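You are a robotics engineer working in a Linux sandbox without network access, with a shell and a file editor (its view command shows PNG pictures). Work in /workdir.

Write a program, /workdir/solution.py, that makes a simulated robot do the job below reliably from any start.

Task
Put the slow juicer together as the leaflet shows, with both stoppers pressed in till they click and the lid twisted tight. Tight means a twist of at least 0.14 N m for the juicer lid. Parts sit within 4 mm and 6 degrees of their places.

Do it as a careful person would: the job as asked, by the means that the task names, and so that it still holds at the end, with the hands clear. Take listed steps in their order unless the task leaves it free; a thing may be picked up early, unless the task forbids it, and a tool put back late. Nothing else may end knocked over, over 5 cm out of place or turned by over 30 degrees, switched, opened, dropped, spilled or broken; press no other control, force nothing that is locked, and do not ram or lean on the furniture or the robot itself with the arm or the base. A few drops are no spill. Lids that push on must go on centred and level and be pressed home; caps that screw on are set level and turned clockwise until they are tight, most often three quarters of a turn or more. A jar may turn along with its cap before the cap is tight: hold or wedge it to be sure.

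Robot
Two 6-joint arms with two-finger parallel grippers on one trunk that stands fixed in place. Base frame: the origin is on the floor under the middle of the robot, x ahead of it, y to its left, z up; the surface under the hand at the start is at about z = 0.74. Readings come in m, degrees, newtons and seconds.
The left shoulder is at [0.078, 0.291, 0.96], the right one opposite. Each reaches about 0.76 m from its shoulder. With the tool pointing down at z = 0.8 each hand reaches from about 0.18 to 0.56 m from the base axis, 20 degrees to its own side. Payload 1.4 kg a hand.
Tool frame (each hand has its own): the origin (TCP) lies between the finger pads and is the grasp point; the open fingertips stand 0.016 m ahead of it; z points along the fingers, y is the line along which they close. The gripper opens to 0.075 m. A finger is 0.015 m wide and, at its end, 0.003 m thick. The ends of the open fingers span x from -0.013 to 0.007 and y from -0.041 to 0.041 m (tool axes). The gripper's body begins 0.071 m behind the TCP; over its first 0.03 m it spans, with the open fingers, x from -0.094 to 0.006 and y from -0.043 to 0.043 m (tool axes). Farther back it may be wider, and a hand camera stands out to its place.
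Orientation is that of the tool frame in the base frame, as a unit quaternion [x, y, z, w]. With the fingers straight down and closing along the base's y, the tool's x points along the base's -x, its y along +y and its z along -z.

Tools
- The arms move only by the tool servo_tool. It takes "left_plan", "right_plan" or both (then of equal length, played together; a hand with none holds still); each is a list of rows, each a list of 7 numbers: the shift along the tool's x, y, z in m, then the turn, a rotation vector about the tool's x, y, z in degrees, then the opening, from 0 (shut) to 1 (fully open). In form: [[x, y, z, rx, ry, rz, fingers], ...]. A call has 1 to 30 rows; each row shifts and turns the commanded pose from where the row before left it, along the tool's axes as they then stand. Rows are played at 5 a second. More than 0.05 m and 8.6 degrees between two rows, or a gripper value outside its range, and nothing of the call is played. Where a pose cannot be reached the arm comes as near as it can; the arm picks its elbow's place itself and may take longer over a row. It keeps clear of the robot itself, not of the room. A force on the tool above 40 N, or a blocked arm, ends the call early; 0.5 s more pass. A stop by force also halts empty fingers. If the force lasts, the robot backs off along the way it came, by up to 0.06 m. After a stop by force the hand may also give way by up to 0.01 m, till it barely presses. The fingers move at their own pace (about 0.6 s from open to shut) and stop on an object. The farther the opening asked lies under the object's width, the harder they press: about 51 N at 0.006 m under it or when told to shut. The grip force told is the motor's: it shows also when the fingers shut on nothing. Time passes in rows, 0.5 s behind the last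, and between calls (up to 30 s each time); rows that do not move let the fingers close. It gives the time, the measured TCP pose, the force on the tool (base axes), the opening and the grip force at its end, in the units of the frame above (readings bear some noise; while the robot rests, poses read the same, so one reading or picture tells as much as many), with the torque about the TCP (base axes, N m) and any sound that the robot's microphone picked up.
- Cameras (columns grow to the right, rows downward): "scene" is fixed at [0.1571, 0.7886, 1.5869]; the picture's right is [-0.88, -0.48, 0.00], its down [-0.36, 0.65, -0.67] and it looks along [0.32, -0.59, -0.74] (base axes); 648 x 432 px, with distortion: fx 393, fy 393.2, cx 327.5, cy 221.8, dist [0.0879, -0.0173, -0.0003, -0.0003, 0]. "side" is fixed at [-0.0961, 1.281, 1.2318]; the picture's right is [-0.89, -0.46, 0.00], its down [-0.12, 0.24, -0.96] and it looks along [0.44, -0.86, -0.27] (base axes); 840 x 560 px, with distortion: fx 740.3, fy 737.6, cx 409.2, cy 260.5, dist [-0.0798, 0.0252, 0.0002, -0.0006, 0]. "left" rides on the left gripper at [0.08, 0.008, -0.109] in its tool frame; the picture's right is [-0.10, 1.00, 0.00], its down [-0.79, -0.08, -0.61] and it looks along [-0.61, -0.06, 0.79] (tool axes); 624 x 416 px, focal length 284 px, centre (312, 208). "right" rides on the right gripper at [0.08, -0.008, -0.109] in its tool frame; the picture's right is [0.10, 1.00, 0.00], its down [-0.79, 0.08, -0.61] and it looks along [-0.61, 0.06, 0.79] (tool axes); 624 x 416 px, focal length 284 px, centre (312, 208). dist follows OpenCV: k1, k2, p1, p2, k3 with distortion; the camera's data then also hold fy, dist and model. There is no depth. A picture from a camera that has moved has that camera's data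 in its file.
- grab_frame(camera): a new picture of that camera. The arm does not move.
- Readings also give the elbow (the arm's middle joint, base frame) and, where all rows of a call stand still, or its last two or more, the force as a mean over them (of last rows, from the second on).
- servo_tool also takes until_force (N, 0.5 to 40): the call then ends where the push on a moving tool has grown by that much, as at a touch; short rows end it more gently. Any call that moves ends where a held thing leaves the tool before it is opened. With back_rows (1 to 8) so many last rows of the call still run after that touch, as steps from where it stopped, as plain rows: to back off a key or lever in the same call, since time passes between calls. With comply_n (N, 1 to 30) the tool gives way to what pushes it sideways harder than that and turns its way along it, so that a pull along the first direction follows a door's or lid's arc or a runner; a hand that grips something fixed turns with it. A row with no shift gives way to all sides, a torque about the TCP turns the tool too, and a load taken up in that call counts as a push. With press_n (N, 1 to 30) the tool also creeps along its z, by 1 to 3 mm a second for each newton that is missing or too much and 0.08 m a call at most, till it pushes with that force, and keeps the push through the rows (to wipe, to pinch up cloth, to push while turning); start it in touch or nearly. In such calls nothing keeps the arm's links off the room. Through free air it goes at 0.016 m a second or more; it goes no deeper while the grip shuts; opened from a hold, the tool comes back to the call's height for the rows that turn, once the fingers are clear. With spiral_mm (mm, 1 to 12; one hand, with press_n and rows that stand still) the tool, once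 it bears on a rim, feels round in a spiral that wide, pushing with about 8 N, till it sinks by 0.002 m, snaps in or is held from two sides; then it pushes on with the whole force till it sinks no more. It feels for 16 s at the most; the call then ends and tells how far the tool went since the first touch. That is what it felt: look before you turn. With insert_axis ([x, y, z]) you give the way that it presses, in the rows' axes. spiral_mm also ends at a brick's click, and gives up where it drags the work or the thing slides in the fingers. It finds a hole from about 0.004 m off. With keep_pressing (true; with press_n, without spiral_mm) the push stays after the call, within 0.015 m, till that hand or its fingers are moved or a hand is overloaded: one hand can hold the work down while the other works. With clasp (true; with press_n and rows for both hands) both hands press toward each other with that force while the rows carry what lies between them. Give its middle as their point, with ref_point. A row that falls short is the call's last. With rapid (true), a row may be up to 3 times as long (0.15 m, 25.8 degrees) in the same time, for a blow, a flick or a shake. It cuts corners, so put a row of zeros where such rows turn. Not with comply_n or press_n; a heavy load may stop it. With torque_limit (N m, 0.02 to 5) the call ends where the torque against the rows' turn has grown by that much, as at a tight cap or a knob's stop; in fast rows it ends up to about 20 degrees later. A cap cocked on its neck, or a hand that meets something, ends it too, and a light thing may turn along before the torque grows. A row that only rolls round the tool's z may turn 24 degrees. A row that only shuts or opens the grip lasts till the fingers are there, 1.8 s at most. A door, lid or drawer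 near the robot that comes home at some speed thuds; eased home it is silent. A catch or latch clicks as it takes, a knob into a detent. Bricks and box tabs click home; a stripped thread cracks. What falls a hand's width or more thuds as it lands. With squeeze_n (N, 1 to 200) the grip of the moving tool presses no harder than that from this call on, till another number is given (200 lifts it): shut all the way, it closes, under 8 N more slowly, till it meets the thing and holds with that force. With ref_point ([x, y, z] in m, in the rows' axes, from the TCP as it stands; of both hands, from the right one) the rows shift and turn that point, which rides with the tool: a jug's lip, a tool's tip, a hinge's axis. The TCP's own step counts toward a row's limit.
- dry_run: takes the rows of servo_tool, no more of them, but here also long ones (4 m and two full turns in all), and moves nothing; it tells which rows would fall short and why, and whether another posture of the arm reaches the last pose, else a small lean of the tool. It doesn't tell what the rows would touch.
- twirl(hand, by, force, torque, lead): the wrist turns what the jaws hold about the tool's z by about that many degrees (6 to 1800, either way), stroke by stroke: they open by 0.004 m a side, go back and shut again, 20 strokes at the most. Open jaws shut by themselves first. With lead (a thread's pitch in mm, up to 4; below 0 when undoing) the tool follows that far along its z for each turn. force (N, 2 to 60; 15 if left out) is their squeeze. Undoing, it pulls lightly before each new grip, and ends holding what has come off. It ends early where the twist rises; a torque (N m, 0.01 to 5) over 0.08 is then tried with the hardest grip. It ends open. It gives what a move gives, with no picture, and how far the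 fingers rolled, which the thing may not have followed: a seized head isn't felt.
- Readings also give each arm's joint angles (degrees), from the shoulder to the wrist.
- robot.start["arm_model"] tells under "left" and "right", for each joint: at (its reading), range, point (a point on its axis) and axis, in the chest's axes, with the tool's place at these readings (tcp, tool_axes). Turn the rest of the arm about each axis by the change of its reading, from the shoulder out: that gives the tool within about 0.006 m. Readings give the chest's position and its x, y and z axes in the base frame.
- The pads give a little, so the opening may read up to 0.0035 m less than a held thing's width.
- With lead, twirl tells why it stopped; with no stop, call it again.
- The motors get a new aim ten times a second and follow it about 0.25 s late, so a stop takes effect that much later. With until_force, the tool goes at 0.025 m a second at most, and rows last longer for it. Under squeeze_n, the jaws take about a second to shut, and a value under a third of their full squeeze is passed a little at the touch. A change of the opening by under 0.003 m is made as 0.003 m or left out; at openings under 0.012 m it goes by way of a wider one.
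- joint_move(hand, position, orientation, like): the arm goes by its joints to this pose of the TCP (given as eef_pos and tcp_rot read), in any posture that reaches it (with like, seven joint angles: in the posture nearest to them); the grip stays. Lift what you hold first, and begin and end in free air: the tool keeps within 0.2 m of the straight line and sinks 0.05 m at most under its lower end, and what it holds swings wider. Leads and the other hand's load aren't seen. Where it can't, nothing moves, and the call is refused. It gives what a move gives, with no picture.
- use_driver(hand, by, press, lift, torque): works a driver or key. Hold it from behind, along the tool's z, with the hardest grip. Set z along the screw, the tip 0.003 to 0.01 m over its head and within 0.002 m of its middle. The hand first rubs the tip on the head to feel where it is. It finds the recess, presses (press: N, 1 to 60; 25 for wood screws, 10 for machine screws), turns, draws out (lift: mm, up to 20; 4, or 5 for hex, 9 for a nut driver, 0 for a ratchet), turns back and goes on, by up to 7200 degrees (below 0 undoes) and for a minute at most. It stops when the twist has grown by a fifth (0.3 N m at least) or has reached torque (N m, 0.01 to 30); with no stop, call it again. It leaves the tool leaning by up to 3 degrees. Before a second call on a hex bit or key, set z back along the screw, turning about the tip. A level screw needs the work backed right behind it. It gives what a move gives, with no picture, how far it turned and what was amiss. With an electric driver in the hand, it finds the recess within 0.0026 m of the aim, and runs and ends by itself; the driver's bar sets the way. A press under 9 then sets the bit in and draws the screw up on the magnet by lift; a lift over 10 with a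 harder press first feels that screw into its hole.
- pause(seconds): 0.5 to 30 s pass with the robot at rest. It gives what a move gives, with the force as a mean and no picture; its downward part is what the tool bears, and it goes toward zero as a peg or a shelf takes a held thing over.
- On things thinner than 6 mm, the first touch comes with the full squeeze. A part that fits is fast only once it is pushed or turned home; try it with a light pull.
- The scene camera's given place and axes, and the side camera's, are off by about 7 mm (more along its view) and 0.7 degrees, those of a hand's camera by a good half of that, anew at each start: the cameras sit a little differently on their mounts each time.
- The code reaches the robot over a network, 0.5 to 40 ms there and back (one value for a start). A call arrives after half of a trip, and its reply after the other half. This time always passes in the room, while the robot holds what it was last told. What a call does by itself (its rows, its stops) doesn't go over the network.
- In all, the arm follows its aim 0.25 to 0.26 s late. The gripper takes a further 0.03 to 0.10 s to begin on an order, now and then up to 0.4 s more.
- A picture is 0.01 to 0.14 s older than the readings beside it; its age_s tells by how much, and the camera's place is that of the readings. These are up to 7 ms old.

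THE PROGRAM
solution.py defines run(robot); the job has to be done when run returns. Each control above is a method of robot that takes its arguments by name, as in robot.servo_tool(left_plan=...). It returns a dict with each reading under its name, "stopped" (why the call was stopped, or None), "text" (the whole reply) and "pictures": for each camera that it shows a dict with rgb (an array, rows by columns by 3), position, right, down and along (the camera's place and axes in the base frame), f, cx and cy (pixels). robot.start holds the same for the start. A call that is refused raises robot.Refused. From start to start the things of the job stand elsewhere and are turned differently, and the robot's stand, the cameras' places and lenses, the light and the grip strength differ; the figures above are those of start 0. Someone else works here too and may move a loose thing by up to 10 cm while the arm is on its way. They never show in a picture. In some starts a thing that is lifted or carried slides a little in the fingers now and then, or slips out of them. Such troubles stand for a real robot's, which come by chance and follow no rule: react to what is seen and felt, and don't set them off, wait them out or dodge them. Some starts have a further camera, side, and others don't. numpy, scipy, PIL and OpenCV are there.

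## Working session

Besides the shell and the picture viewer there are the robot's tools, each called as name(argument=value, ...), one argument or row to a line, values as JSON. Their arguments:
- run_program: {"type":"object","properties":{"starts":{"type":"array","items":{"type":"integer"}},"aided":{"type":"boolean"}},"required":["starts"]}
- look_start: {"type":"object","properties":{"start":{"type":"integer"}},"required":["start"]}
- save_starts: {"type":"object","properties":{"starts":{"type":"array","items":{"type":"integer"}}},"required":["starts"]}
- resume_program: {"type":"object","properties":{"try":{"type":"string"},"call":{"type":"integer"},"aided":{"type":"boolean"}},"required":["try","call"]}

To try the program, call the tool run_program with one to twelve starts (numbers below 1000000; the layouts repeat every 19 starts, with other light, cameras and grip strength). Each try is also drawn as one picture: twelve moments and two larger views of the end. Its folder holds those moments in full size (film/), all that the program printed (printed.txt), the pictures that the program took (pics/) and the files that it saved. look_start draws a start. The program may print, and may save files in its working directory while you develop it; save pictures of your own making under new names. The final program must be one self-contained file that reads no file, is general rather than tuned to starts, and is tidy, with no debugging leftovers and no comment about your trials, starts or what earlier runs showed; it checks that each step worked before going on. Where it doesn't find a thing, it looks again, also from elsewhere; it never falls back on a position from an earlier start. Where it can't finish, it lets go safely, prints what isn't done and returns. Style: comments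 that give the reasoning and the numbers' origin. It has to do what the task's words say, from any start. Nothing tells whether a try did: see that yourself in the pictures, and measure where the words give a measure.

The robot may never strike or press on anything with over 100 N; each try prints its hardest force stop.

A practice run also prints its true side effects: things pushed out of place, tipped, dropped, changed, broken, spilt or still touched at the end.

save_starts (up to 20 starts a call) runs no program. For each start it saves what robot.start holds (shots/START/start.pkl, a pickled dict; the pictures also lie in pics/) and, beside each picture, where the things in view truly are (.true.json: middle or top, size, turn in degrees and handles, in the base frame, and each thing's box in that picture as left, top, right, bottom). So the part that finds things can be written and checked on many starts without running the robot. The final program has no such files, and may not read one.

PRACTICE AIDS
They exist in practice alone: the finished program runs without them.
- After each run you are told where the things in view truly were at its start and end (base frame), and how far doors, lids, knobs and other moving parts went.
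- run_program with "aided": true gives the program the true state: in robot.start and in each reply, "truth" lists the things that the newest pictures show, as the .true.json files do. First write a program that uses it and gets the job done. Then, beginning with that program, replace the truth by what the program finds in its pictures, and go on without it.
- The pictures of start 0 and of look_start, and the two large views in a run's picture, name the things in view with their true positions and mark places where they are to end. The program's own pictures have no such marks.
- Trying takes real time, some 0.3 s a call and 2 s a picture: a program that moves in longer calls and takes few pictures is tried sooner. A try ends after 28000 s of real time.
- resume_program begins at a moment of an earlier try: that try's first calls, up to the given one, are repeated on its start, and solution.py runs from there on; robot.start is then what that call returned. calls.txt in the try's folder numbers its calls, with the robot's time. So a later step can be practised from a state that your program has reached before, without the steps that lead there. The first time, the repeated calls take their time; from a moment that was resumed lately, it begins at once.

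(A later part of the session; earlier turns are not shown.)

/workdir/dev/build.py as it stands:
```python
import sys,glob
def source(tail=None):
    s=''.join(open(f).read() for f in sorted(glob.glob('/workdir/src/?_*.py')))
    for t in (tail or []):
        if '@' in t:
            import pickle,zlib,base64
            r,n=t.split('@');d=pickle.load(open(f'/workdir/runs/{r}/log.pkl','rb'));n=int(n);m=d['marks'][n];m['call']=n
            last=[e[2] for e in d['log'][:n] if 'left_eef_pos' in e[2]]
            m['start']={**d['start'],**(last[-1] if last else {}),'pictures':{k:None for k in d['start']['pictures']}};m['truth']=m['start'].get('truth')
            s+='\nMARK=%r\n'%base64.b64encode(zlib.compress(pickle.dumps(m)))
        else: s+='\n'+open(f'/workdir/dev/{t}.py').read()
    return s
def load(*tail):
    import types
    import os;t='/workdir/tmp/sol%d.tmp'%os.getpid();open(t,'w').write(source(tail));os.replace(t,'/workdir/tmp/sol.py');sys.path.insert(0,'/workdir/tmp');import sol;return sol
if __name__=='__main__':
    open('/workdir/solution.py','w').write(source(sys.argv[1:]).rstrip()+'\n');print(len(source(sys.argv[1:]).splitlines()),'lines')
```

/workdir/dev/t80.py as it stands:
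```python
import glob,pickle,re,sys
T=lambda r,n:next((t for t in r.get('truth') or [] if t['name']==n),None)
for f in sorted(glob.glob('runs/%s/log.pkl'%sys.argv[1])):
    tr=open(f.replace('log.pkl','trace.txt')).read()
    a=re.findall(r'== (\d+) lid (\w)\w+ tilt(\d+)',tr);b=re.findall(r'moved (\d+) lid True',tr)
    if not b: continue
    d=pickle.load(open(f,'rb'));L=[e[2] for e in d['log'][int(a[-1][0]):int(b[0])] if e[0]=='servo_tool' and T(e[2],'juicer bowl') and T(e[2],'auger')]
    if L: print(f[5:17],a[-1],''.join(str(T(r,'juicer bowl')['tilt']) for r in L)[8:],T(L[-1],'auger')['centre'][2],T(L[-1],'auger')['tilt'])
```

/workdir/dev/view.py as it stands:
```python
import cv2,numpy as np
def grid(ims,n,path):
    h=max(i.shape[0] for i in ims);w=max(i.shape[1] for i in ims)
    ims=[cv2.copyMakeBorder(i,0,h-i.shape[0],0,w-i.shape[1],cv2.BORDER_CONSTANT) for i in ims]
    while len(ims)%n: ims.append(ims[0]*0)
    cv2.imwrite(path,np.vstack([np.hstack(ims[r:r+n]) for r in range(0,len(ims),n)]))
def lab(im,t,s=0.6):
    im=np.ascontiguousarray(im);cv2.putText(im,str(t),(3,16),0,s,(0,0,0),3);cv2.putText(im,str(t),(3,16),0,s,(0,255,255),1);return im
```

run_program(
  starts=[231,216,217,218,219,224],
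  aided=true,
)

```text
start 231: the program ran to its end; ended at 855 s after 622 calls; force stops 0; side effects: none; picture: runs/071_start231/film.png
truly, at the start (base frame, m): juicer base middle [0.591, 0.053, 0.818], turned 81.0 degrees; juice cup middle [0.537, -0.389, 0.783], turned 9.0 degrees; pulp cup middle [0.363, 0.409, 0.783], turned 143.0 degrees; cup sieve middle [0.365, 0.072, 0.752], turned 155.0 degrees; juicer bowl middle [0.635, 0.39, 0.769], turned 83.0 degrees; shaft seal middle [0.396, 0.172, 0.744], turned 93.0 degrees; wiper cage middle [0.472, 0.267, 0.773], turned 1.0 degrees; juicing screen middle [0.488, 0.419, 0.779], turned -59.0 degrees; auger middle [0.411, -0.051, 0.784], turned -10.0 degrees; hopper middle [0.674, -0.428, 0.762], turned 18.0 degrees; pusher middle [0.482, -0.238, 0.788], turned -87.0 degrees; spout stopper middle [0.457, 0.132, 0.75], turned 123.0 degrees; spout stopper middle [0.37, -0.132, 0.75], turned 34.0 degrees; juicer lid middle [0.655, -0.259, 0.792], turned 88.0 degrees
truly, at the end (base frame, m): juicer base middle [0.57, 0.057, 0.818], turned 91.0 degrees; juice cup middle [0.568, 0.154, 0.795], turned 30.0 degrees; pulp cup middle [0.573, -0.041, 0.795], turned 115.0 degrees; cup sieve middle [0.567, 0.154, 0.836], turned 136.0 degrees; juicer bowl middle [0.57, 0.058, 0.894], turned 91.0 degrees; wiper cage middle [0.57, 0.058, 0.902], turned -88.0 degrees; juicing screen middle [0.569, 0.058, 0.908], turned -98.0 degrees; auger middle [0.57, 0.057, 0.922], turned -22.0 degrees; hopper middle [0.57, 0.058, 1.027], turned 64.0 degrees; pusher middle [0.571, 0.057, 1.019], turned -66.0 degrees; spout stopper middle [0.569, 0.138, 0.896], turned 84.0 degrees; spout stopper middle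 [0.571, -0.022, 0.896], turned 63.0 degrees; juicer lid middle [0.57, 0.058, 0.967], turned -82.0 degrees
<pulled 69 [560.6 56.3]> pulcup? pulcup juicup? juicup sie bow sea cag scr aug pulsto x juisto lid hop pus
all seated | calls 622 real 1136 cpu 181

start 216: the program ran to its end; ended at 717 s after 530 calls; force stops 0; side effects: none; picture: runs/071_start216/film.png
truly, at the start (base frame, m): juicer base middle [0.555, 0.076, 0.818], turned -99.0 degrees; juice cup middle [0.386, -0.375, 0.783], turned -148.0 degrees; pulp cup middle [0.379, 0.2, 0.783], turned 104.0 degrees; cup sieve middle [0.389, 0.096, 0.752], turned 16.0 degrees; juicer bowl middle [0.597, 0.425, 0.769], turned -113.0 degrees; shaft seal middle [0.431, 0.009, 0.744], turned 71.0 degrees; wiper cage middle [0.363, 0.328, 0.773], turned -107.0 degrees; juicing screen middle [0.371, 0.502, 0.779], turned -151.0 degrees; auger middle [0.409, -0.091, 0.784], turned 83.0 degrees; hopper middle [0.592, -0.372, 0.762], turned -36.0 degrees; pusher middle [0.445, -0.255, 0.788], turned -8.0 degrees; spout stopper middle [0.316, 0.024, 0.75], turned -146.0 degrees; spout stopper middle [0.301, 0.12, 0.75], turned -37.0 degrees; juicer lid middle [0.599, -0.185, 0.792], turned -78.0 degrees
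truly, at the end (base frame, m): juicer base middle [0.555, 0.076, 0.818], turned -99.0 degrees; juice cup middle [0.542, -0.02, 0.795], turned -83.0 degrees; cup sieve middle [0.54, -0.021, 0.836], turned 17.0 degrees; juicer bowl middle [0.556, 0.077, 0.894], turned -100.0 degrees; wiper cage middle [0.556, 0.077, 0.902], turned -103.0 degrees; juicing screen middle [0.555, 0.077, 0.908], turned 148.0 degrees; auger middle [0.556, 0.076, 0.921], turned 82.0 degrees; hopper middle [0.556, 0.077, 1.027], turned 11.0 degrees; pusher middle [0.556, 0.076, 1.019], turned 32.0 degrees; spout stopper middle [0.542, -0.002, 0.896], turned -48.0 degrees; juicer lid middle [0.556, 0.077, 0.967], turned 122.0 degrees
pulcup juicup sie bow sea cag scr x aug pulsto juisto [377 a part has slipped out of the fingers] <sought 398 lid at[> lid hop pus
OFF cage[-1.1  0.8  0. ] t0 y-4 | calls 530 real 931 cpu 121

start 217: the program ran to its end; ended at 883 s after 663 calls; force stops 0; side effects: none; picture: runs/071_start217/film.png
truly, at the start (base frame, m): juicer base middle [0.456, 0.019, 0.818], turned -65.0 degrees; juice cup middle [0.344, -0.51, 0.783], turned 75.0 degrees; pulp cup middle [0.259, 0.089, 0.783], turned -17.0 degrees; cup sieve middle [0.255, -0.06, 0.752], turned -23.0 degrees; juicer bowl middle [0.59, 0.328, 0.769], turned -89.0 degrees; shaft seal middle [0.216, 0.021, 0.744], turned 12.0 degrees; wiper cage middle [0.252, 0.265, 0.773], turned 131.0 degrees; juicing screen middle [0.421, 0.32, 0.779], turned 70.0 degrees; auger middle [0.394, -0.393, 0.784], turned -71.0 degrees; hopper middle [0.521, -0.418, 0.762], turned -48.0 degrees; pusher middle [0.249, -0.227, 0.788], turned -7.0 degrees; spout stopper middle [0.184, -0.056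, 0.75], turned -20.0 degrees; spout stopper middle [0.225, -0.409, 0.75], turned -111.0 degrees; juicer lid middle [0.414, -0.248, 0.792], turned 77.0 degrees
truly, at the end (base frame, m): juicer base middle [0.456, 0.019, 0.818], turned -65.0 degrees; juice cup middle [0.498, -0.068, 0.795], turned -159.0 degrees; pulp cup middle [0.414, 0.107, 0.795], turned -11.0 degrees; cup sieve middle [0.498, -0.069, 0.836], turned 13.0 degrees; juicer bowl middle [0.456, 0.02, 0.894], turned -66.0 degrees; wiper cage middle [0.456, 0.02, 0.902], turned 115.0 degrees; juicing screen middle [0.456, 0.02, 0.908], turned 33.0 degrees; auger middle [0.456, 0.019, 0.921], turned -13.0 degrees; hopper middle [0.456, 0.022, 1.027], turned -1.0 degrees; pusher middle [0.456, 0.021, 1.019], turned 39.0 degrees; spout stopper middle [0.488, -0.053, 0.896], turned 54.0 degrees; juicer lid middle [0.456, 0.02, 0.967], turned -79.0 degrees
<sought 43 juice stopper> (cag-) (cag-) pulcup (cag-) <sought 108 cage at[247.> [108 the cage had to be looked for] (cag-) (cag-) (pus-) (cag-) juicup (cag-) (cag-) sie (cag-) (cag-) bow (cag-) (cag-) sea? (cag-) (cag-) sea (cag-) cag scr [395 the auger isn't where it was] (aug+) aug pulsto juisto? juisto lid hop pus
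OFF hopper[-2.7  1.3 -0. ] t0 y0 | calls 663 real 1154 cpu 199

start 218: the program ran to its end; ended at 767 s after 596 calls; force stops 0; side effects: none; picture: runs/071_start218/film.png
truly, at the start (base frame, m): juicer base middle [0.57, -0.01, 0.818], turned -90.0 degrees; juice cup middle [0.56, -0.396, 0.783], turned -105.0 degrees; pulp cup middle [0.751, 0.002, 0.783], turned 51.0 degrees; cup sieve middle [0.416, 0.004, 0.752], turned 71.0 degrees; juicer bowl middle [0.739, 0.33, 0.769], turned 42.0 degrees; shaft seal middle [0.402, -0.34, 0.744], turned -1.0 degrees; wiper cage middle [0.429, 0.241, 0.773], turned -107.0 degrees; juicing screen middle [0.451, 0.371, 0.779], turned -80.0 degrees; auger middle [0.418, -0.12, 0.784], turned 9.0 degrees; hopper middle [0.414, -0.235, 0.762], turned -35.0 degrees; pusher middle [0.369, -0.404, 0.788], turned 49.0 degrees; spout stopper middle [0.454, -0.407, 0.75], turned 59.0 degrees; spout stopper middle [0.539, -0.256, 0.75], turned -150.0 degrees; juicer lid middle [0.656, -0.27, 0.792], turned -6.0 degrees
truly, at the end (base frame, m): juicer base middle [0.549, -0.016, 0.818], turned -99.0 degrees; juice cup middle [0.536, -0.112, 0.795], turned -43.0 degrees; pulp cup middle [0.565, 0.08, 0.795], turned 53.0 degrees; cup sieve middle [0.535, -0.112, 0.836], turned 102.0 degrees; juicer bowl middle [0.549, -0.016, 0.894], turned -100.0 degrees; wiper cage middle [0.549, -0.017, 0.902], turned -100.0 degrees; juicing screen middle [0.549, -0.017, 0.908], turned -121.0 degrees; auger middle [0.549, -0.016, 0.921], turned -32.0 degrees; hopper middle [0.55, -0.016, 1.027], turned -32.0 degrees; pusher middle [0.55, -0.015, 1.019], turned 139.0 degrees; spout stopper middle [0.563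, 0.063, 0.896], turned 99.0 degrees; spout stopper middle [0.536, -0.095, 0.896], turned -100.0 degrees; juicer lid middle [0.549, -0.016, 0.967], turned -156.0 degrees
<pulled 65 [544.7 -19.6]> pulcup juicup sie bow? bow sea cag scr aug pulsto? pulsto juisto lid hop pus
all seated | calls 596 real 1019 cpu 125

start 219: the program ran to its end; ended at 793 s after 635 calls; force stops 0; side effects: none; picture: runs/071_start219/film.png
truly, at the start (base frame, m): juicer base middle [0.549, 0.17, 0.818], turned 5.0 degrees; juice cup middle [0.407, -0.197, 0.783], turned -62.0 degrees; pulp cup middle [0.318, 0.246, 0.783], turned -34.0 degrees; cup sieve middle [0.344, 0.061, 0.752], turned -75.0 degrees; juicer bowl middle [0.53, 0.393, 0.769], turned -171.0 degrees; shaft seal middle [0.366, -0.106, 0.744], turned 148.0 degrees; wiper cage middle [0.33, 0.37, 0.773], turned 70.0 degrees; juicing screen middle [0.334, 0.601, 0.779], turned -145.0 degrees; auger middle [0.405, -0.358, 0.784], turned -77.0 degrees; hopper middle [0.548, -0.307, 0.762], turned -163.0 degrees; pusher middle [0.374, -0.03, 0.788], turned -5.0 degrees; spout stopper middle [0.555, 0.052, 0.75], turned -156.0 degrees; spout stopper middle [0.476, 0.017, 0.75], turned 45.0 degrees; juicer lid middle [0.533, -0.141, 0.792], turned 14.0 degrees
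truly, at the end (base frame, m): juicer base middle [0.514, 0.178, 0.818], turned 3.0 degrees; juice cup middle [0.613, 0.183, 0.795], turned -61.0 degrees; pulp cup middle [0.417, 0.173, 0.795], turned -32.0 degrees; cup sieve middle [0.614, 0.182, 0.836], turned -42.0 degrees; juicer bowl middle [0.513, 0.178, 0.894], turned 1.0 degrees; wiper cage middle [0.512, 0.178, 0.902], turned 1.0 degrees; juicing screen middle [0.513, 0.177, 0.908], turned 150.0 degrees; auger middle [0.514, 0.178, 0.922], turned -3.0 degrees; hopper middle [0.513, 0.178, 1.027], turned -98.0 degrees; pusher middle [0.513, 0.178, 1.019], turned 26.0 degrees; spout stopper middle [0.433, 0.176, 0.896], turned -164.0 degrees; spout stopper middle [0.593, 0.18, 0.896], turned 76.0 degrees; juicer lid middle [0.513, 0.178, 0.967], turned -145.0 degrees
(lid-) <pulled 74 [511.5 177.7]> (lid+) pulcup juicup sie bow? bow sea cag x scr aug? aug pulsto juisto lid hop? hop pus
all seated | calls 635 real 1006 cpu 146

start 224: the program ran to its end; ended at 847 s after 640 calls; force stops 0; side effects: none; picture: runs/071_start224/film.png
truly, at the start (base frame, m): juicer base middle [0.621, 0.042, 0.818], turned 1.0 degrees; juice cup middle [0.577, -0.338, 0.783], turned -75.0 degrees; pulp cup middle [0.326, -0.199, 0.783], turned -99.0 degrees; cup sieve middle [0.327, -0.054, 0.752], turned 159.0 degrees; juicer bowl middle [0.712, 0.285, 0.769], turned 178.0 degrees; shaft seal middle [0.419, -0.272, 0.744], turned -45.0 degrees; wiper cage middle [0.418, 0.274, 0.773], turned 5.0 degrees; juicing screen middle [0.49, 0.454, 0.779], turned -140.0 degrees; auger middle [0.365, 0.075, 0.784], turned 49.0 degrees; hopper middle [0.477, -0.485, 0.762], turned 124.0 degrees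; pusher middle [0.492, -0.369, 0.788], turned 129.0 degrees; spout stopper middle [0.376, -0.394, 0.75], turned 72.0 degrees; spout stopper middle [0.353, -0.345, 0.75], turned 106.0 degrees; juicer lid middle [0.478, -0.131, 0.792], turned 97.0 degrees
truly, at the end (base frame, m): juicer base middle [0.472, 0.087, 0.818], turned -6.0 degrees; juice cup middle [0.57, 0.078, 0.795], turned -42.0 degrees; pulp cup middle [0.375, 0.098, 0.795], turned -65.0 degrees; cup sieve middle [0.57, 0.078, 0.836], turned -168.0 degrees; juicer bowl middle [0.471, 0.088, 0.894], turned -7.0 degrees; wiper cage middle [0.471, 0.087, 0.902], turned -7.0 degrees; juicing screen middle [0.471, 0.086, 0.908], turned 173.0 degrees; auger middle [0.472, 0.087, 0.921], turned -1.0 degrees; hopper middle [0.471, 0.088, 1.027], turned -167.0 degrees; pusher middle [0.471, 0.088, 1.019], turned -179.0 degrees; spout stopper middle [0.55, 0.078, 0.896], turned 174.0 degrees; spout stopper middle [0.392, 0.097, 0.896], turned 130.0 degrees; juicer lid middle [0.471, 0.088, 0.967], turned -71.0 degrees
aug? <pulled 112 [475.7 86.5]> pulcup juicup sie bow? bow sea cag scr aug pulsto juisto? juisto lid hop pus
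all seated | calls 640 real 1074 cpu 136
```

```bash
cd /workdir && timeout 500 python3 dev/t80.py '071*'; for f in runs/071*/trace.txt; do grep -B1 "moved [0-9]* lid True" $f | head -1 | sed 's/.*foot/foot/'; done
```

```text
071_start216 ('398', 'l', '65') 00000000000000000001000000000000000000000000 0.921 1
071_start217 ('529', 'l', '50') 00000000000000000000000000000000000000000000 0.921 0
071_start218 ('460', 'r', '60') 0000000000000000000000000000000000000000000000000 0.921 0
071_start219 ('472', 'l', '65') 0000000000000000000100000000000000000000001100 0.922 1
071_start224 ('509', 'l', '50') 00000000000000000000000000000000000 0.921 0
071_start231 ('477', 'r', '70') 0000000000000000000000000000001111111111000000001110100 0.922 1
foot175 tilt0 F [-3. -2.  2.] T [ 0.4 -1.1  4.2]
foot175 tilt0 F [-4. -1.  2.] T [-0.3 -2.5  5.9]
foot175 tilt0 F [ 0. -2.  3.] T [-1.1  2.6  8.3]
foot175 tilt1 F [-2. -6.  1.] T [ 2.3 -3.   9.1]
foot175 tilt0 F [-3. -3.  1.] T [ 1.4 -2.6  7.4]
foot175 tilt0 F [1. 0. 5.] T [-0.1 -0.7  3.8]
```

```bash
cd /workdir && python3 dev/build.py && wc -l solution.py && awk 'length>120' solution.py | wc -l && grep -n -i -E "truth|trace|debug|open\(|pickle|savez|imwrite|start [0-9]|run [0-9]|trial|earlier" solution.py | head -30; python3 -m pyflakes solution.py 2>&1 | head; cp solution.py tmp/final_b.py
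```

```text
2304 lines
2304 solution.py
0
384:# The arms: geometry, and the errors that lie between their readings and the truth.
python3.13: No module named pyflakes
```

run_program(
  starts=[240,241,242,243,244,245],
)

```text
start 240: the program ran to its end; ended at 757 s after 577 calls; force stops 0; side effects: none; picture: runs/072_start240/film.png
truly, at the start (base frame, m): juicer base middle [0.57, 0.14, 0.818], turned -90.0 degrees; juice cup middle [0.439, -0.19, 0.783], turned -37.0 degrees; pulp cup middle [0.704, 0.134, 0.783], turned 145.0 degrees; cup sieve middle [0.416, 0.179, 0.752], turned 39.0 degrees; juicer bowl middle [0.615, 0.454, 0.769], turned -61.0 degrees; shaft seal middle [0.438, -0.082, 0.744], turned -57.0 degrees; wiper cage middle [0.416, 0.394, 0.773], turned -73.0 degrees; juicing screen middle [0.433, 0.543, 0.779], turned -90.0 degrees; auger middle [0.445, 0.022, 0.784], turned -72.0 degrees; hopper middle [0.653, -0.35, 0.762], turned 143.0 degrees; pusher middle [0.36, -0.238, 0.788], turned -87.0 degrees; spout stopper middle [0.522, -0.13, 0.75], turned 103.0 degrees; spout stopper middle [0.325, -0.167, 0.75], turned 29.0 degrees; juicer lid middle [0.639, -0.102, 0.792], turned -82.0 degrees
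truly, at the end (base frame, m): juicer base middle [0.57, 0.14, 0.818], turned -90.0 degrees; juice cup middle [0.571, 0.042, 0.795], turned -6.0 degrees; pulp cup middle [0.571, 0.237, 0.795], turned 160.0 degrees; cup sieve middle [0.571, 0.043, 0.836], turned 39.0 degrees; juicer bowl middle [0.57, 0.141, 0.894], turned -91.0 degrees; wiper cage middle [0.57, 0.14, 0.902], turned -92.0 degrees; juicing screen middle [0.571, 0.14, 0.908], turned -143.0 degrees; auger middle [0.57, 0.14, 0.921], turned -85.0 degrees; hopper middle [0.571, 0.14, 1.027], turned -157.0 degrees; pusher middle [0.571, 0.14, 1.019], turned -47.0 degrees; spout stopper middle [0.572, 0.221, 0.896], turned 29.0 degrees; juicer lid middle [0.57, 0.141, 0.967], turned 117.0 degrees

start 241: the program ran to its end; ended at 402 s after 279 calls; force stops 0; side effects: none; picture: runs/072_start241/film.png
truly, at the start (base frame, m): juicer base middle [0.57, -0.01, 0.818], turned -90.0 degrees; juice cup middle [0.473, -0.426, 0.783], turned -97.0 degrees; pulp cup middle [0.355, 0.111, 0.783], turned -87.0 degrees; cup sieve middle [0.427, -0.126, 0.752], turned -100.0 degrees; juicer bowl middle [0.807, 0.211, 0.769], turned 78.0 degrees; shaft seal middle [0.684, -0.133, 0.744], turned -140.0 degrees; wiper cage middle [0.482, 0.232, 0.773], turned 115.0 degrees; juicing screen middle [0.406, 0.391, 0.779], turned 70.0 degrees; auger middle [0.354, -0.284, 0.784], turned -87.0 degrees; hopper middle [0.63, -0.432, 0.762], turned 108.0 degrees; pusher middle [0.387, -0.418, 0.788], turned -179.0 degrees; spout stopper middle [0.336, -0.122, 0.75], turned -151.0 degrees; spout stopper middle [0.359, 0.018, 0.75], turned 104.0 degrees; juicer lid middle [0.527, -0.26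, 0.792], turned -170.0 degrees
truly, at the end (base frame, m): juicer base middle [0.539, 0.019, 0.818], turned -78.0 degrees; juice cup middle [0.56, -0.076, 0.795], turned -6.0 degrees; pulp cup middle [0.518, 0.115, 0.795], turned -105.0 degrees; cup sieve middle [0.56, -0.077, 0.836], turned -68.0 degrees; juicer bowl middle [0.586, 0.203, 0.776], turned -30.0 degrees; shaft seal middle [0.684, -0.133, 0.744], turned -140.0 degrees; wiper cage middle [0.382, 0.236, 0.773], turned 119.0 degrees; juicing screen middle [0.406, 0.391, 0.779], turned 70.0 degrees; auger middle [0.354, -0.284, 0.784], turned -87.0 degrees; hopper middle [0.63, -0.432, 0.762], turned 108.0 degrees; pusher middle [0.387, -0.418, 0.788], turned -179.0 degrees; spout stopper middle [0.336, -0.122, 0.75], turned -151.0 degrees; spout stopper middle [0.359, 0.018, 0.75], turned 104.0 degrees; juicer lid middle [0.527, -0.26, 0.792], turned -170.0 degrees
Giving up, as the bowl doesn't get into its place. Not done: bowl, seal, cage, screen, auger, pulp stopper, juice stopper, lid, hopper, pusher

start 242: the program ran to its end; ended at 759 s after 558 calls; force stops 0; side effects: none; picture: runs/072_start242/film.png
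truly, at the start (base frame, m): juicer base middle [0.471, 0.059, 0.818], turned -86.0 degrees; juice cup middle [0.349, -0.299, 0.783], turned 127.0 degrees; pulp cup middle [0.234, 0.154, 0.783], turned 73.0 degrees; cup sieve middle [0.318, -0.031, 0.752], turned 171.0 degrees; juicer bowl middle [0.694, 0.221, 0.769], turned 48.0 degrees; shaft seal middle [0.45, -0.119, 0.744], turned 96.0 degrees; wiper cage middle [0.377, 0.28, 0.773], turned -72.0 degrees; juicing screen middle [0.423, 0.473, 0.779], turned -110.0 degrees; auger middle [0.397, -0.2, 0.784], turned -20.0 degrees; hopper middle [0.556, -0.367, 0.762], turned -18.0 degrees; pusher middle [0.299, -0.181, 0.788], turned -103.0 degrees; spout stopper middle [0.339, -0.124, 0.75], turned -73.0 degrees; spout stopper middle [0.422, -0.273, 0.75], turned -126.0 degrees; juicer lid middle [0.567, -0.202, 0.792], turned 99.0 degrees
truly, at the end (base frame, m): juicer base middle [0.471, 0.059, 0.818], turned -86.0 degrees; juice cup middle [0.479, -0.037, 0.795], turned -161.0 degrees; pulp cup middle [0.464, 0.156, 0.795], turned -2.0 degrees; cup sieve middle [0.478, -0.037, 0.836], turned -175.0 degrees; juicer bowl middle [0.472, 0.061, 0.894], turned -87.0 degrees; wiper cage middle [0.471, 0.061, 0.902], turned -87.0 degrees; juicing screen middle [0.472, 0.06, 0.908], turned -165.0 degrees; auger middle [0.471, 0.059, 0.921], turned -21.0 degrees; hopper middle [0.473, 0.061, 1.027], turned 33.0 degrees; pusher middle [0.472, 0.061, 1.019], turned -70.0 degrees; spout stopper middle [0.467, 0.141, 0.896], turned -79.0 degrees; spout stopper middle [0.476, -0.019, 0.896], turned -63.0 degrees; juicer lid middle [0.472, 0.061, 0.967], turned -68.0 degrees

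start 243: the program ran to its end; ended at 931 s after 679 calls; force stops 0; side effects: none; picture: runs/072_start243/film.png
truly, at the start (base frame, m): juicer base middle [0.621, 0.042, 0.818], turned 1.0 degrees; juice cup middle [0.577, -0.338, 0.783], turned -75.0 degrees; pulp cup middle [0.326, -0.199, 0.783], turned -99.0 degrees; cup sieve middle [0.327, -0.054, 0.752], turned 159.0 degrees; juicer bowl middle [0.712, 0.285, 0.769], turned 178.0 degrees; shaft seal middle [0.419, -0.272, 0.744], turned -45.0 degrees; wiper cage middle [0.418, 0.274, 0.773], turned 5.0 degrees; juicing screen middle [0.49, 0.454, 0.779], turned -140.0 degrees; auger middle [0.365, 0.075, 0.784], turned 49.0 degrees; hopper middle [0.477, -0.485, 0.762], turned 124.0 degrees; pusher middle [0.492, -0.369, 0.788], turned 129.0 degrees; spout stopper middle [0.376, -0.394, 0.75], turned 72.0 degrees; spout stopper middle [0.353, -0.345, 0.75], turned 106.0 degrees; juicer lid middle [0.478, -0.131, 0.792], turned 97.0 degrees
truly, at the end (base frame, m): juicer base middle [0.463, 0.053, 0.818], turned -9.0 degrees; juice cup middle [0.561, 0.037, 0.795], turned -35.0 degrees; pulp cup middle [0.367, 0.069, 0.795], turned -68.0 degrees; cup sieve middle [0.561, 0.036, 0.836], turned -173.0 degrees; juicer bowl middle [0.461, 0.053, 0.894], turned -10.0 degrees; wiper cage middle [0.461, 0.053, 0.902], turned -11.0 degrees; juicing screen middle [0.462, 0.053, 0.908], turned 170.0 degrees; auger middle [0.463, 0.053, 0.921], turned 44.0 degrees; hopper middle [0.461, 0.053, 1.027], turned -170.0 degrees; pusher middle [0.462, 0.053, 1.019], turned 177.0 degrees; spout stopper middle [0.54, 0.039, 0.896], turned 151.0 degrees; spout stopper middle [0.383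, 0.068, 0.896], turned 125.0 degrees; juicer lid middle [0.461, 0.053, 0.967], turned -64.0 degrees

start 244: the program ran to its end; ended at 1063 s after 570 calls; force stops 0; side effects: none; picture: runs/072_start244/film.png
truly, at the start (base frame, m): juicer base middle [0.583, 0.209, 0.818], turned 116.0 degrees; juice cup middle [0.268, -0.335, 0.783], turned -148.0 degrees; pulp cup middle [0.351, 0.226, 0.783], turned -70.0 degrees; cup sieve middle [0.262, 0.163, 0.752], turned 82.0 degrees; juicer bowl middle [0.623, 0.468, 0.769], turned 154.0 degrees; shaft seal middle [0.294, 0.09, 0.744], turned -56.0 degrees; wiper cage middle [0.326, 0.377, 0.773], turned -5.0 degrees; juicing screen middle [0.311, 0.542, 0.779], turned -179.0 degrees; auger middle [0.37, 0.022, 0.784], turned 108.0 degrees; hopper middle [0.453, -0.31, 0.762], turned -52.0 degrees; pusher middle [0.259, -0.014, 0.788], turned 37.0 degrees; spout stopper middle [0.342, -0.217, 0.75], turned -1.0 degrees; spout stopper middle [0.301, -0.172, 0.75], turned -12.0 degrees; juicer lid middle [0.503, -0.12, 0.792], turned 125.0 degrees
truly, at the end (base frame, m): 
Giving up, as the hopper doesn't get into its place. Not done: hopper, pusher

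start 245: the program ran to its end; ended at 688 s after 587 calls; force stops 0; side effects: none; picture: runs/072_start245/film.png
truly, at the start (base frame, m): juicer base middle [0.472, -0.052, 0.818], turned -91.0 degrees; juice cup middle [0.389, -0.398, 0.783], turned -179.0 degrees; pulp cup middle [0.266, 0.02, 0.783], turned 123.0 degrees; cup sieve middle [0.322, -0.083, 0.752], turned 80.0 degrees; juicer bowl middle [0.663, 0.227, 0.769], turned 120.0 degrees; shaft seal middle [0.61, -0.133, 0.744], turned -36.0 degrees; wiper cage middle [0.379, 0.223, 0.773], turned -8.0 degrees; juicing screen middle [0.445, 0.359, 0.779], turned 29.0 degrees; auger middle [0.344, -0.168, 0.784], turned -10.0 degrees; hopper middle [0.625, -0.541, 0.762], turned -69.0 degrees; pusher middle [0.476, -0.496, 0.788], turned -47.0 degrees; spout stopper middle [0.323, -0.439, 0.75], turned -101.0 degrees; spout stopper middle [0.372, -0.315, 0.75], turned 73.0 degrees; juicer lid middle [0.566, -0.343, 0.792], turned -73.0 degrees
truly, at the end (base frame, m): juicer base middle [0.472, -0.052, 0.818], turned -91.0 degrees; juice cup middle [0.47, -0.15, 0.795], turned -101.0 degrees; pulp cup middle [0.474, 0.045, 0.795], turned 120.0 degrees; cup sieve middle [0.469, -0.15, 0.836], turned 79.0 degrees; juicer bowl middle [0.472, -0.053, 0.894], turned -92.0 degrees; wiper cage middle [0.472, -0.053, 0.902], turned -99.0 degrees; juicing screen middle [0.472, -0.054, 0.908], turned -17.0 degrees; hopper middle [0.472, -0.053, 1.027], turned -16.0 degrees; pusher middle [0.472, -0.053, 1.019], turned 12.0 degrees; spout stopper middle [0.475, 0.027, 0.896], turned 80.0 degrees; juicer lid middle [0.472, -0.053, 0.967], turned 134.0 degrees
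```

```bash
cd /workdir && ls runs/072_start241 runs/072_start244; ls runs/072_start241/pics | wc -l; cat runs/072_start244/printed.txt; tail -60 runs/072_start241/calls.txt | cut -c1-200
```

```text
runs/072_start241:
calls.txt
film
film.png
pics
printed.txt
solution.py

runs/072_start244:
calls.txt
film
film.png
pics
printed.txt
solution.py
268
Giving up, as the hopper doesn't get into its place. Not done: hopper, pusher
220 303.7 s grab_frame
221 303.7 s grab_frame
222 310.8 s servo_tool
223 310.8 s grab_frame
224 314.5 s servo_tool
225 314.5 s grab_frame
226 334.1 s grab_frame
227 334.1 s grab_frame
228 334.5 s grab_frame
229 334.5 s grab_frame
230 334.5 s grab_frame
231 334.6 s grab_frame
232 338.2 s grab_frame
233 338.2 s grab_frame
234 345.7 s servo_tool
235 345.7 s grab_frame
236 345.9 s grab_frame
237 346.0 s grab_frame
238 346.4 s grab_frame
239 348.7 s servo_tool
240 348.8 s grab_frame
241 350.1 s servo_tool
242 351.2 s servo_tool
243 351.3 s grab_frame
244 352.6 s servo_tool
245 354.7 s servo_tool
246 356.1 s servo_tool
247 356.1 s grab_frame
248 357.7 s servo_tool
249 357.7 s grab_frame
250 358.0 s grab_frame
251 358.0 s grab_frame
252 359.8 s servo_tool
253 360.9 s servo_tool
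254 360.9 s grab_frame
255 362.2 s servo_tool
256 363.4 s servo_tool
257 364.5 s servo_tool
258 364.5 s grab_frame
259 365.9 s servo_tool
260 367.6 s servo_tool
261 369.1 s servo_tool
262 369.2 s grab_frame
263 372.5 s grab_frame
264 372.5 s grab_frame
265 376.1 s grab_frame
266 376.1 s grab_frame
267 379.9 s grab_frame
268 379.9 s grab_frame
269 383.8 s grab_frame
270 383.8 s grab_frame
271 387.5 s grab_frame
272 387.6 s grab_frame
273 391.2 s grab_frame
274 391.2 s grab_frame
275 395.1 s grab_frame
276 395.1 s grab_frame
277 398.7 s grab_frame
278 398.8 s grab_frame
279 401.9 s servo_tool
```

View /workdir/runs/072_start241/film.png

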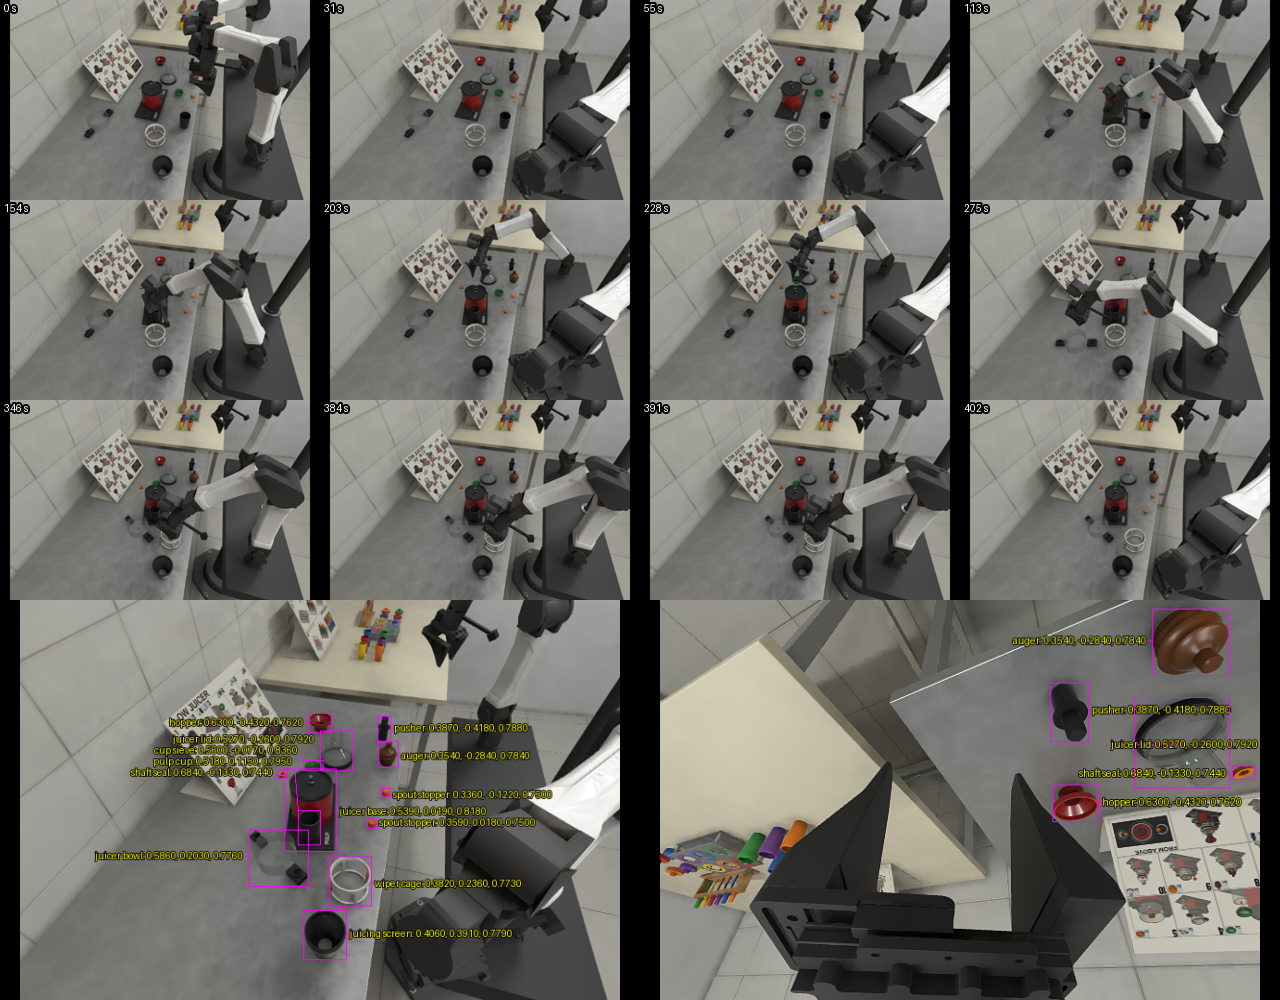

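View /workdir/runs/072_start244/film.png

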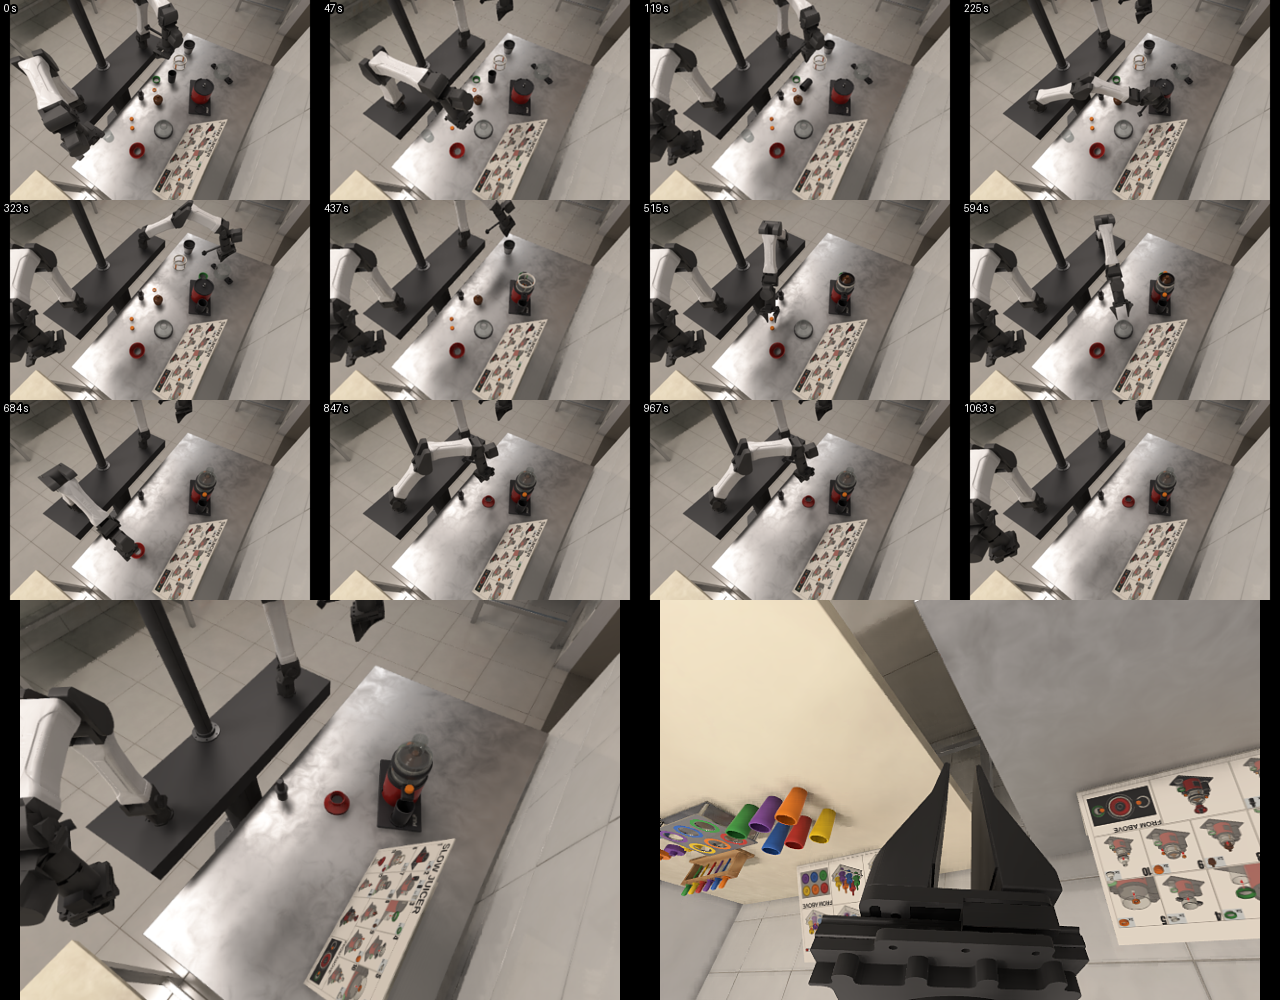

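```bash
cd /workdir && cat dev/upics.py; cat dev/calls.py | head -30; ls runs/072_start241/pics | grep png | tail -70 | tr '\n' ' '; wc -c src/*.py
```

```text
# pictures of an unrecorded run by call number
import sys,glob,cv2;sys.path.insert(0,'dev')
from view import *
run=sys.argv[1];calls=[int(l.split()[0]) for l in open(f'runs/{run}/calls.txt') if 'grab' in l]
fs=[f for f in sorted(glob.glob(f'runs/{run}/pics/*.png')) if not f.split('/')[-1].startswith('000')]
print(len(calls),len(fs))
crop=eval(sys.argv[4]) if len(sys.argv)>4 else (0,624,0,416,1);ims=[]
for c,f in zip(calls,fs):
    if c in eval(sys.argv[2]):
        im=cv2.imread(f)
        if 'left' in f or 'right' in f: im=im[crop[2]:crop[3],crop[0]:crop[1]][::-1,::-1]
        ims.append(lab(cv2.resize(im,None,fx=crop[4],fy=crop[4],interpolation=cv2.INTER_CUBIC),f'{c}'))
grid(ims,int(sys.argv[3]),'tmp/a.png');print(len(ims))
import sys,pickle,numpy as np
np.set_printoptions(precision=1,suppress=True,linewidth=200)
d=pickle.load(open(f'runs/{sys.argv[1]}/log.pkl','rb'));a,b=int(sys.argv[2]),int(sys.argv[3]);names=sys.argv[4:]
for i,(n,k,r) in enumerate(d['log'],1):
    if a<=i<=b:
        s='%d %s'%(i,n[:5])
        for h in('left','right'):
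            if h+'_plan' in k: s+=' %s%d pos%s gap%.1f/%.0fN F%s Tz%.2f'%(h[0],len(k[h+'_plan']),(np.array(r[h+'_eef_pos'])-[0,0,.74])*1000,r[h+'_finger_gap']*1000,r[h+'_finger_force'],np.round(r[h+'_wrist_force']).astype(int),r[h+'_ft_torque'][2])
        for t in r.get('truth') or []:
            if any(x in t['name'] for x in names): s+=' | %s %s %.0f/%s y%.0f'%(t['name'][-5:],(np.array(t['centre'][:2])*1000).astype(int),(t['foot_top_z'][0]-.74)*1000,t['tilt'],t['yaw'])
        print(s,r.get('heard') or '',(r.get('stopped') or '')[15:60])
176_right.png 179_right.png 180_scene.png 181_side.png 184_right.png 187_right.png 191_right.png 195_left.png 196_scene.png 197_side.png 199_left.png 202_left.png 206_left.png 209_left.png 210_scene.png 211_side.png 214_left.png 218_left.png 222_left.png 225_left.png 226_scene.png 227_side.png 229_left.png 232_left.png 236_left.png 241_left.png 243_left.png 245_left.png 247_left.png 248_scene.png 249_side.png 251_left.png 253_left.png 254_scene.png 255_side.png 256_scene.png 257_side.png 258_left.png 259_right.png 260_scene.png 261_side.png 263_left.png 264_scene.png 265_side.png 266_left.png 268_left.png 271_left.png 275_left.png 277_left.png 278_scene.png 279_side.png 282_left.png 286_left.png 290_left.png 291_scene.png 292_side.png 293_scene.png 294_side.png 295_scene.png 296_side.png 297_scene.png 298_side.png 299_scene.png 300_side.png 301_scene.png 302_side.png 303_scene.png 304_side.png 305_scene.png 306_side.png   3547 src/a_math.py
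 16103 src/b_shapes.py
  9645 src/c_arm.py
 12562 src/d_vision.py
 10926 src/e_world.py
 12369 src/e_xfind.py
 13080 src/f_hand.py
 12088 src/g_plan.py
  7672 src/h_look.py
 12254 src/i_job.py
  5998 src/j_base.py
  4611 src/k_run.py
120855 total
```

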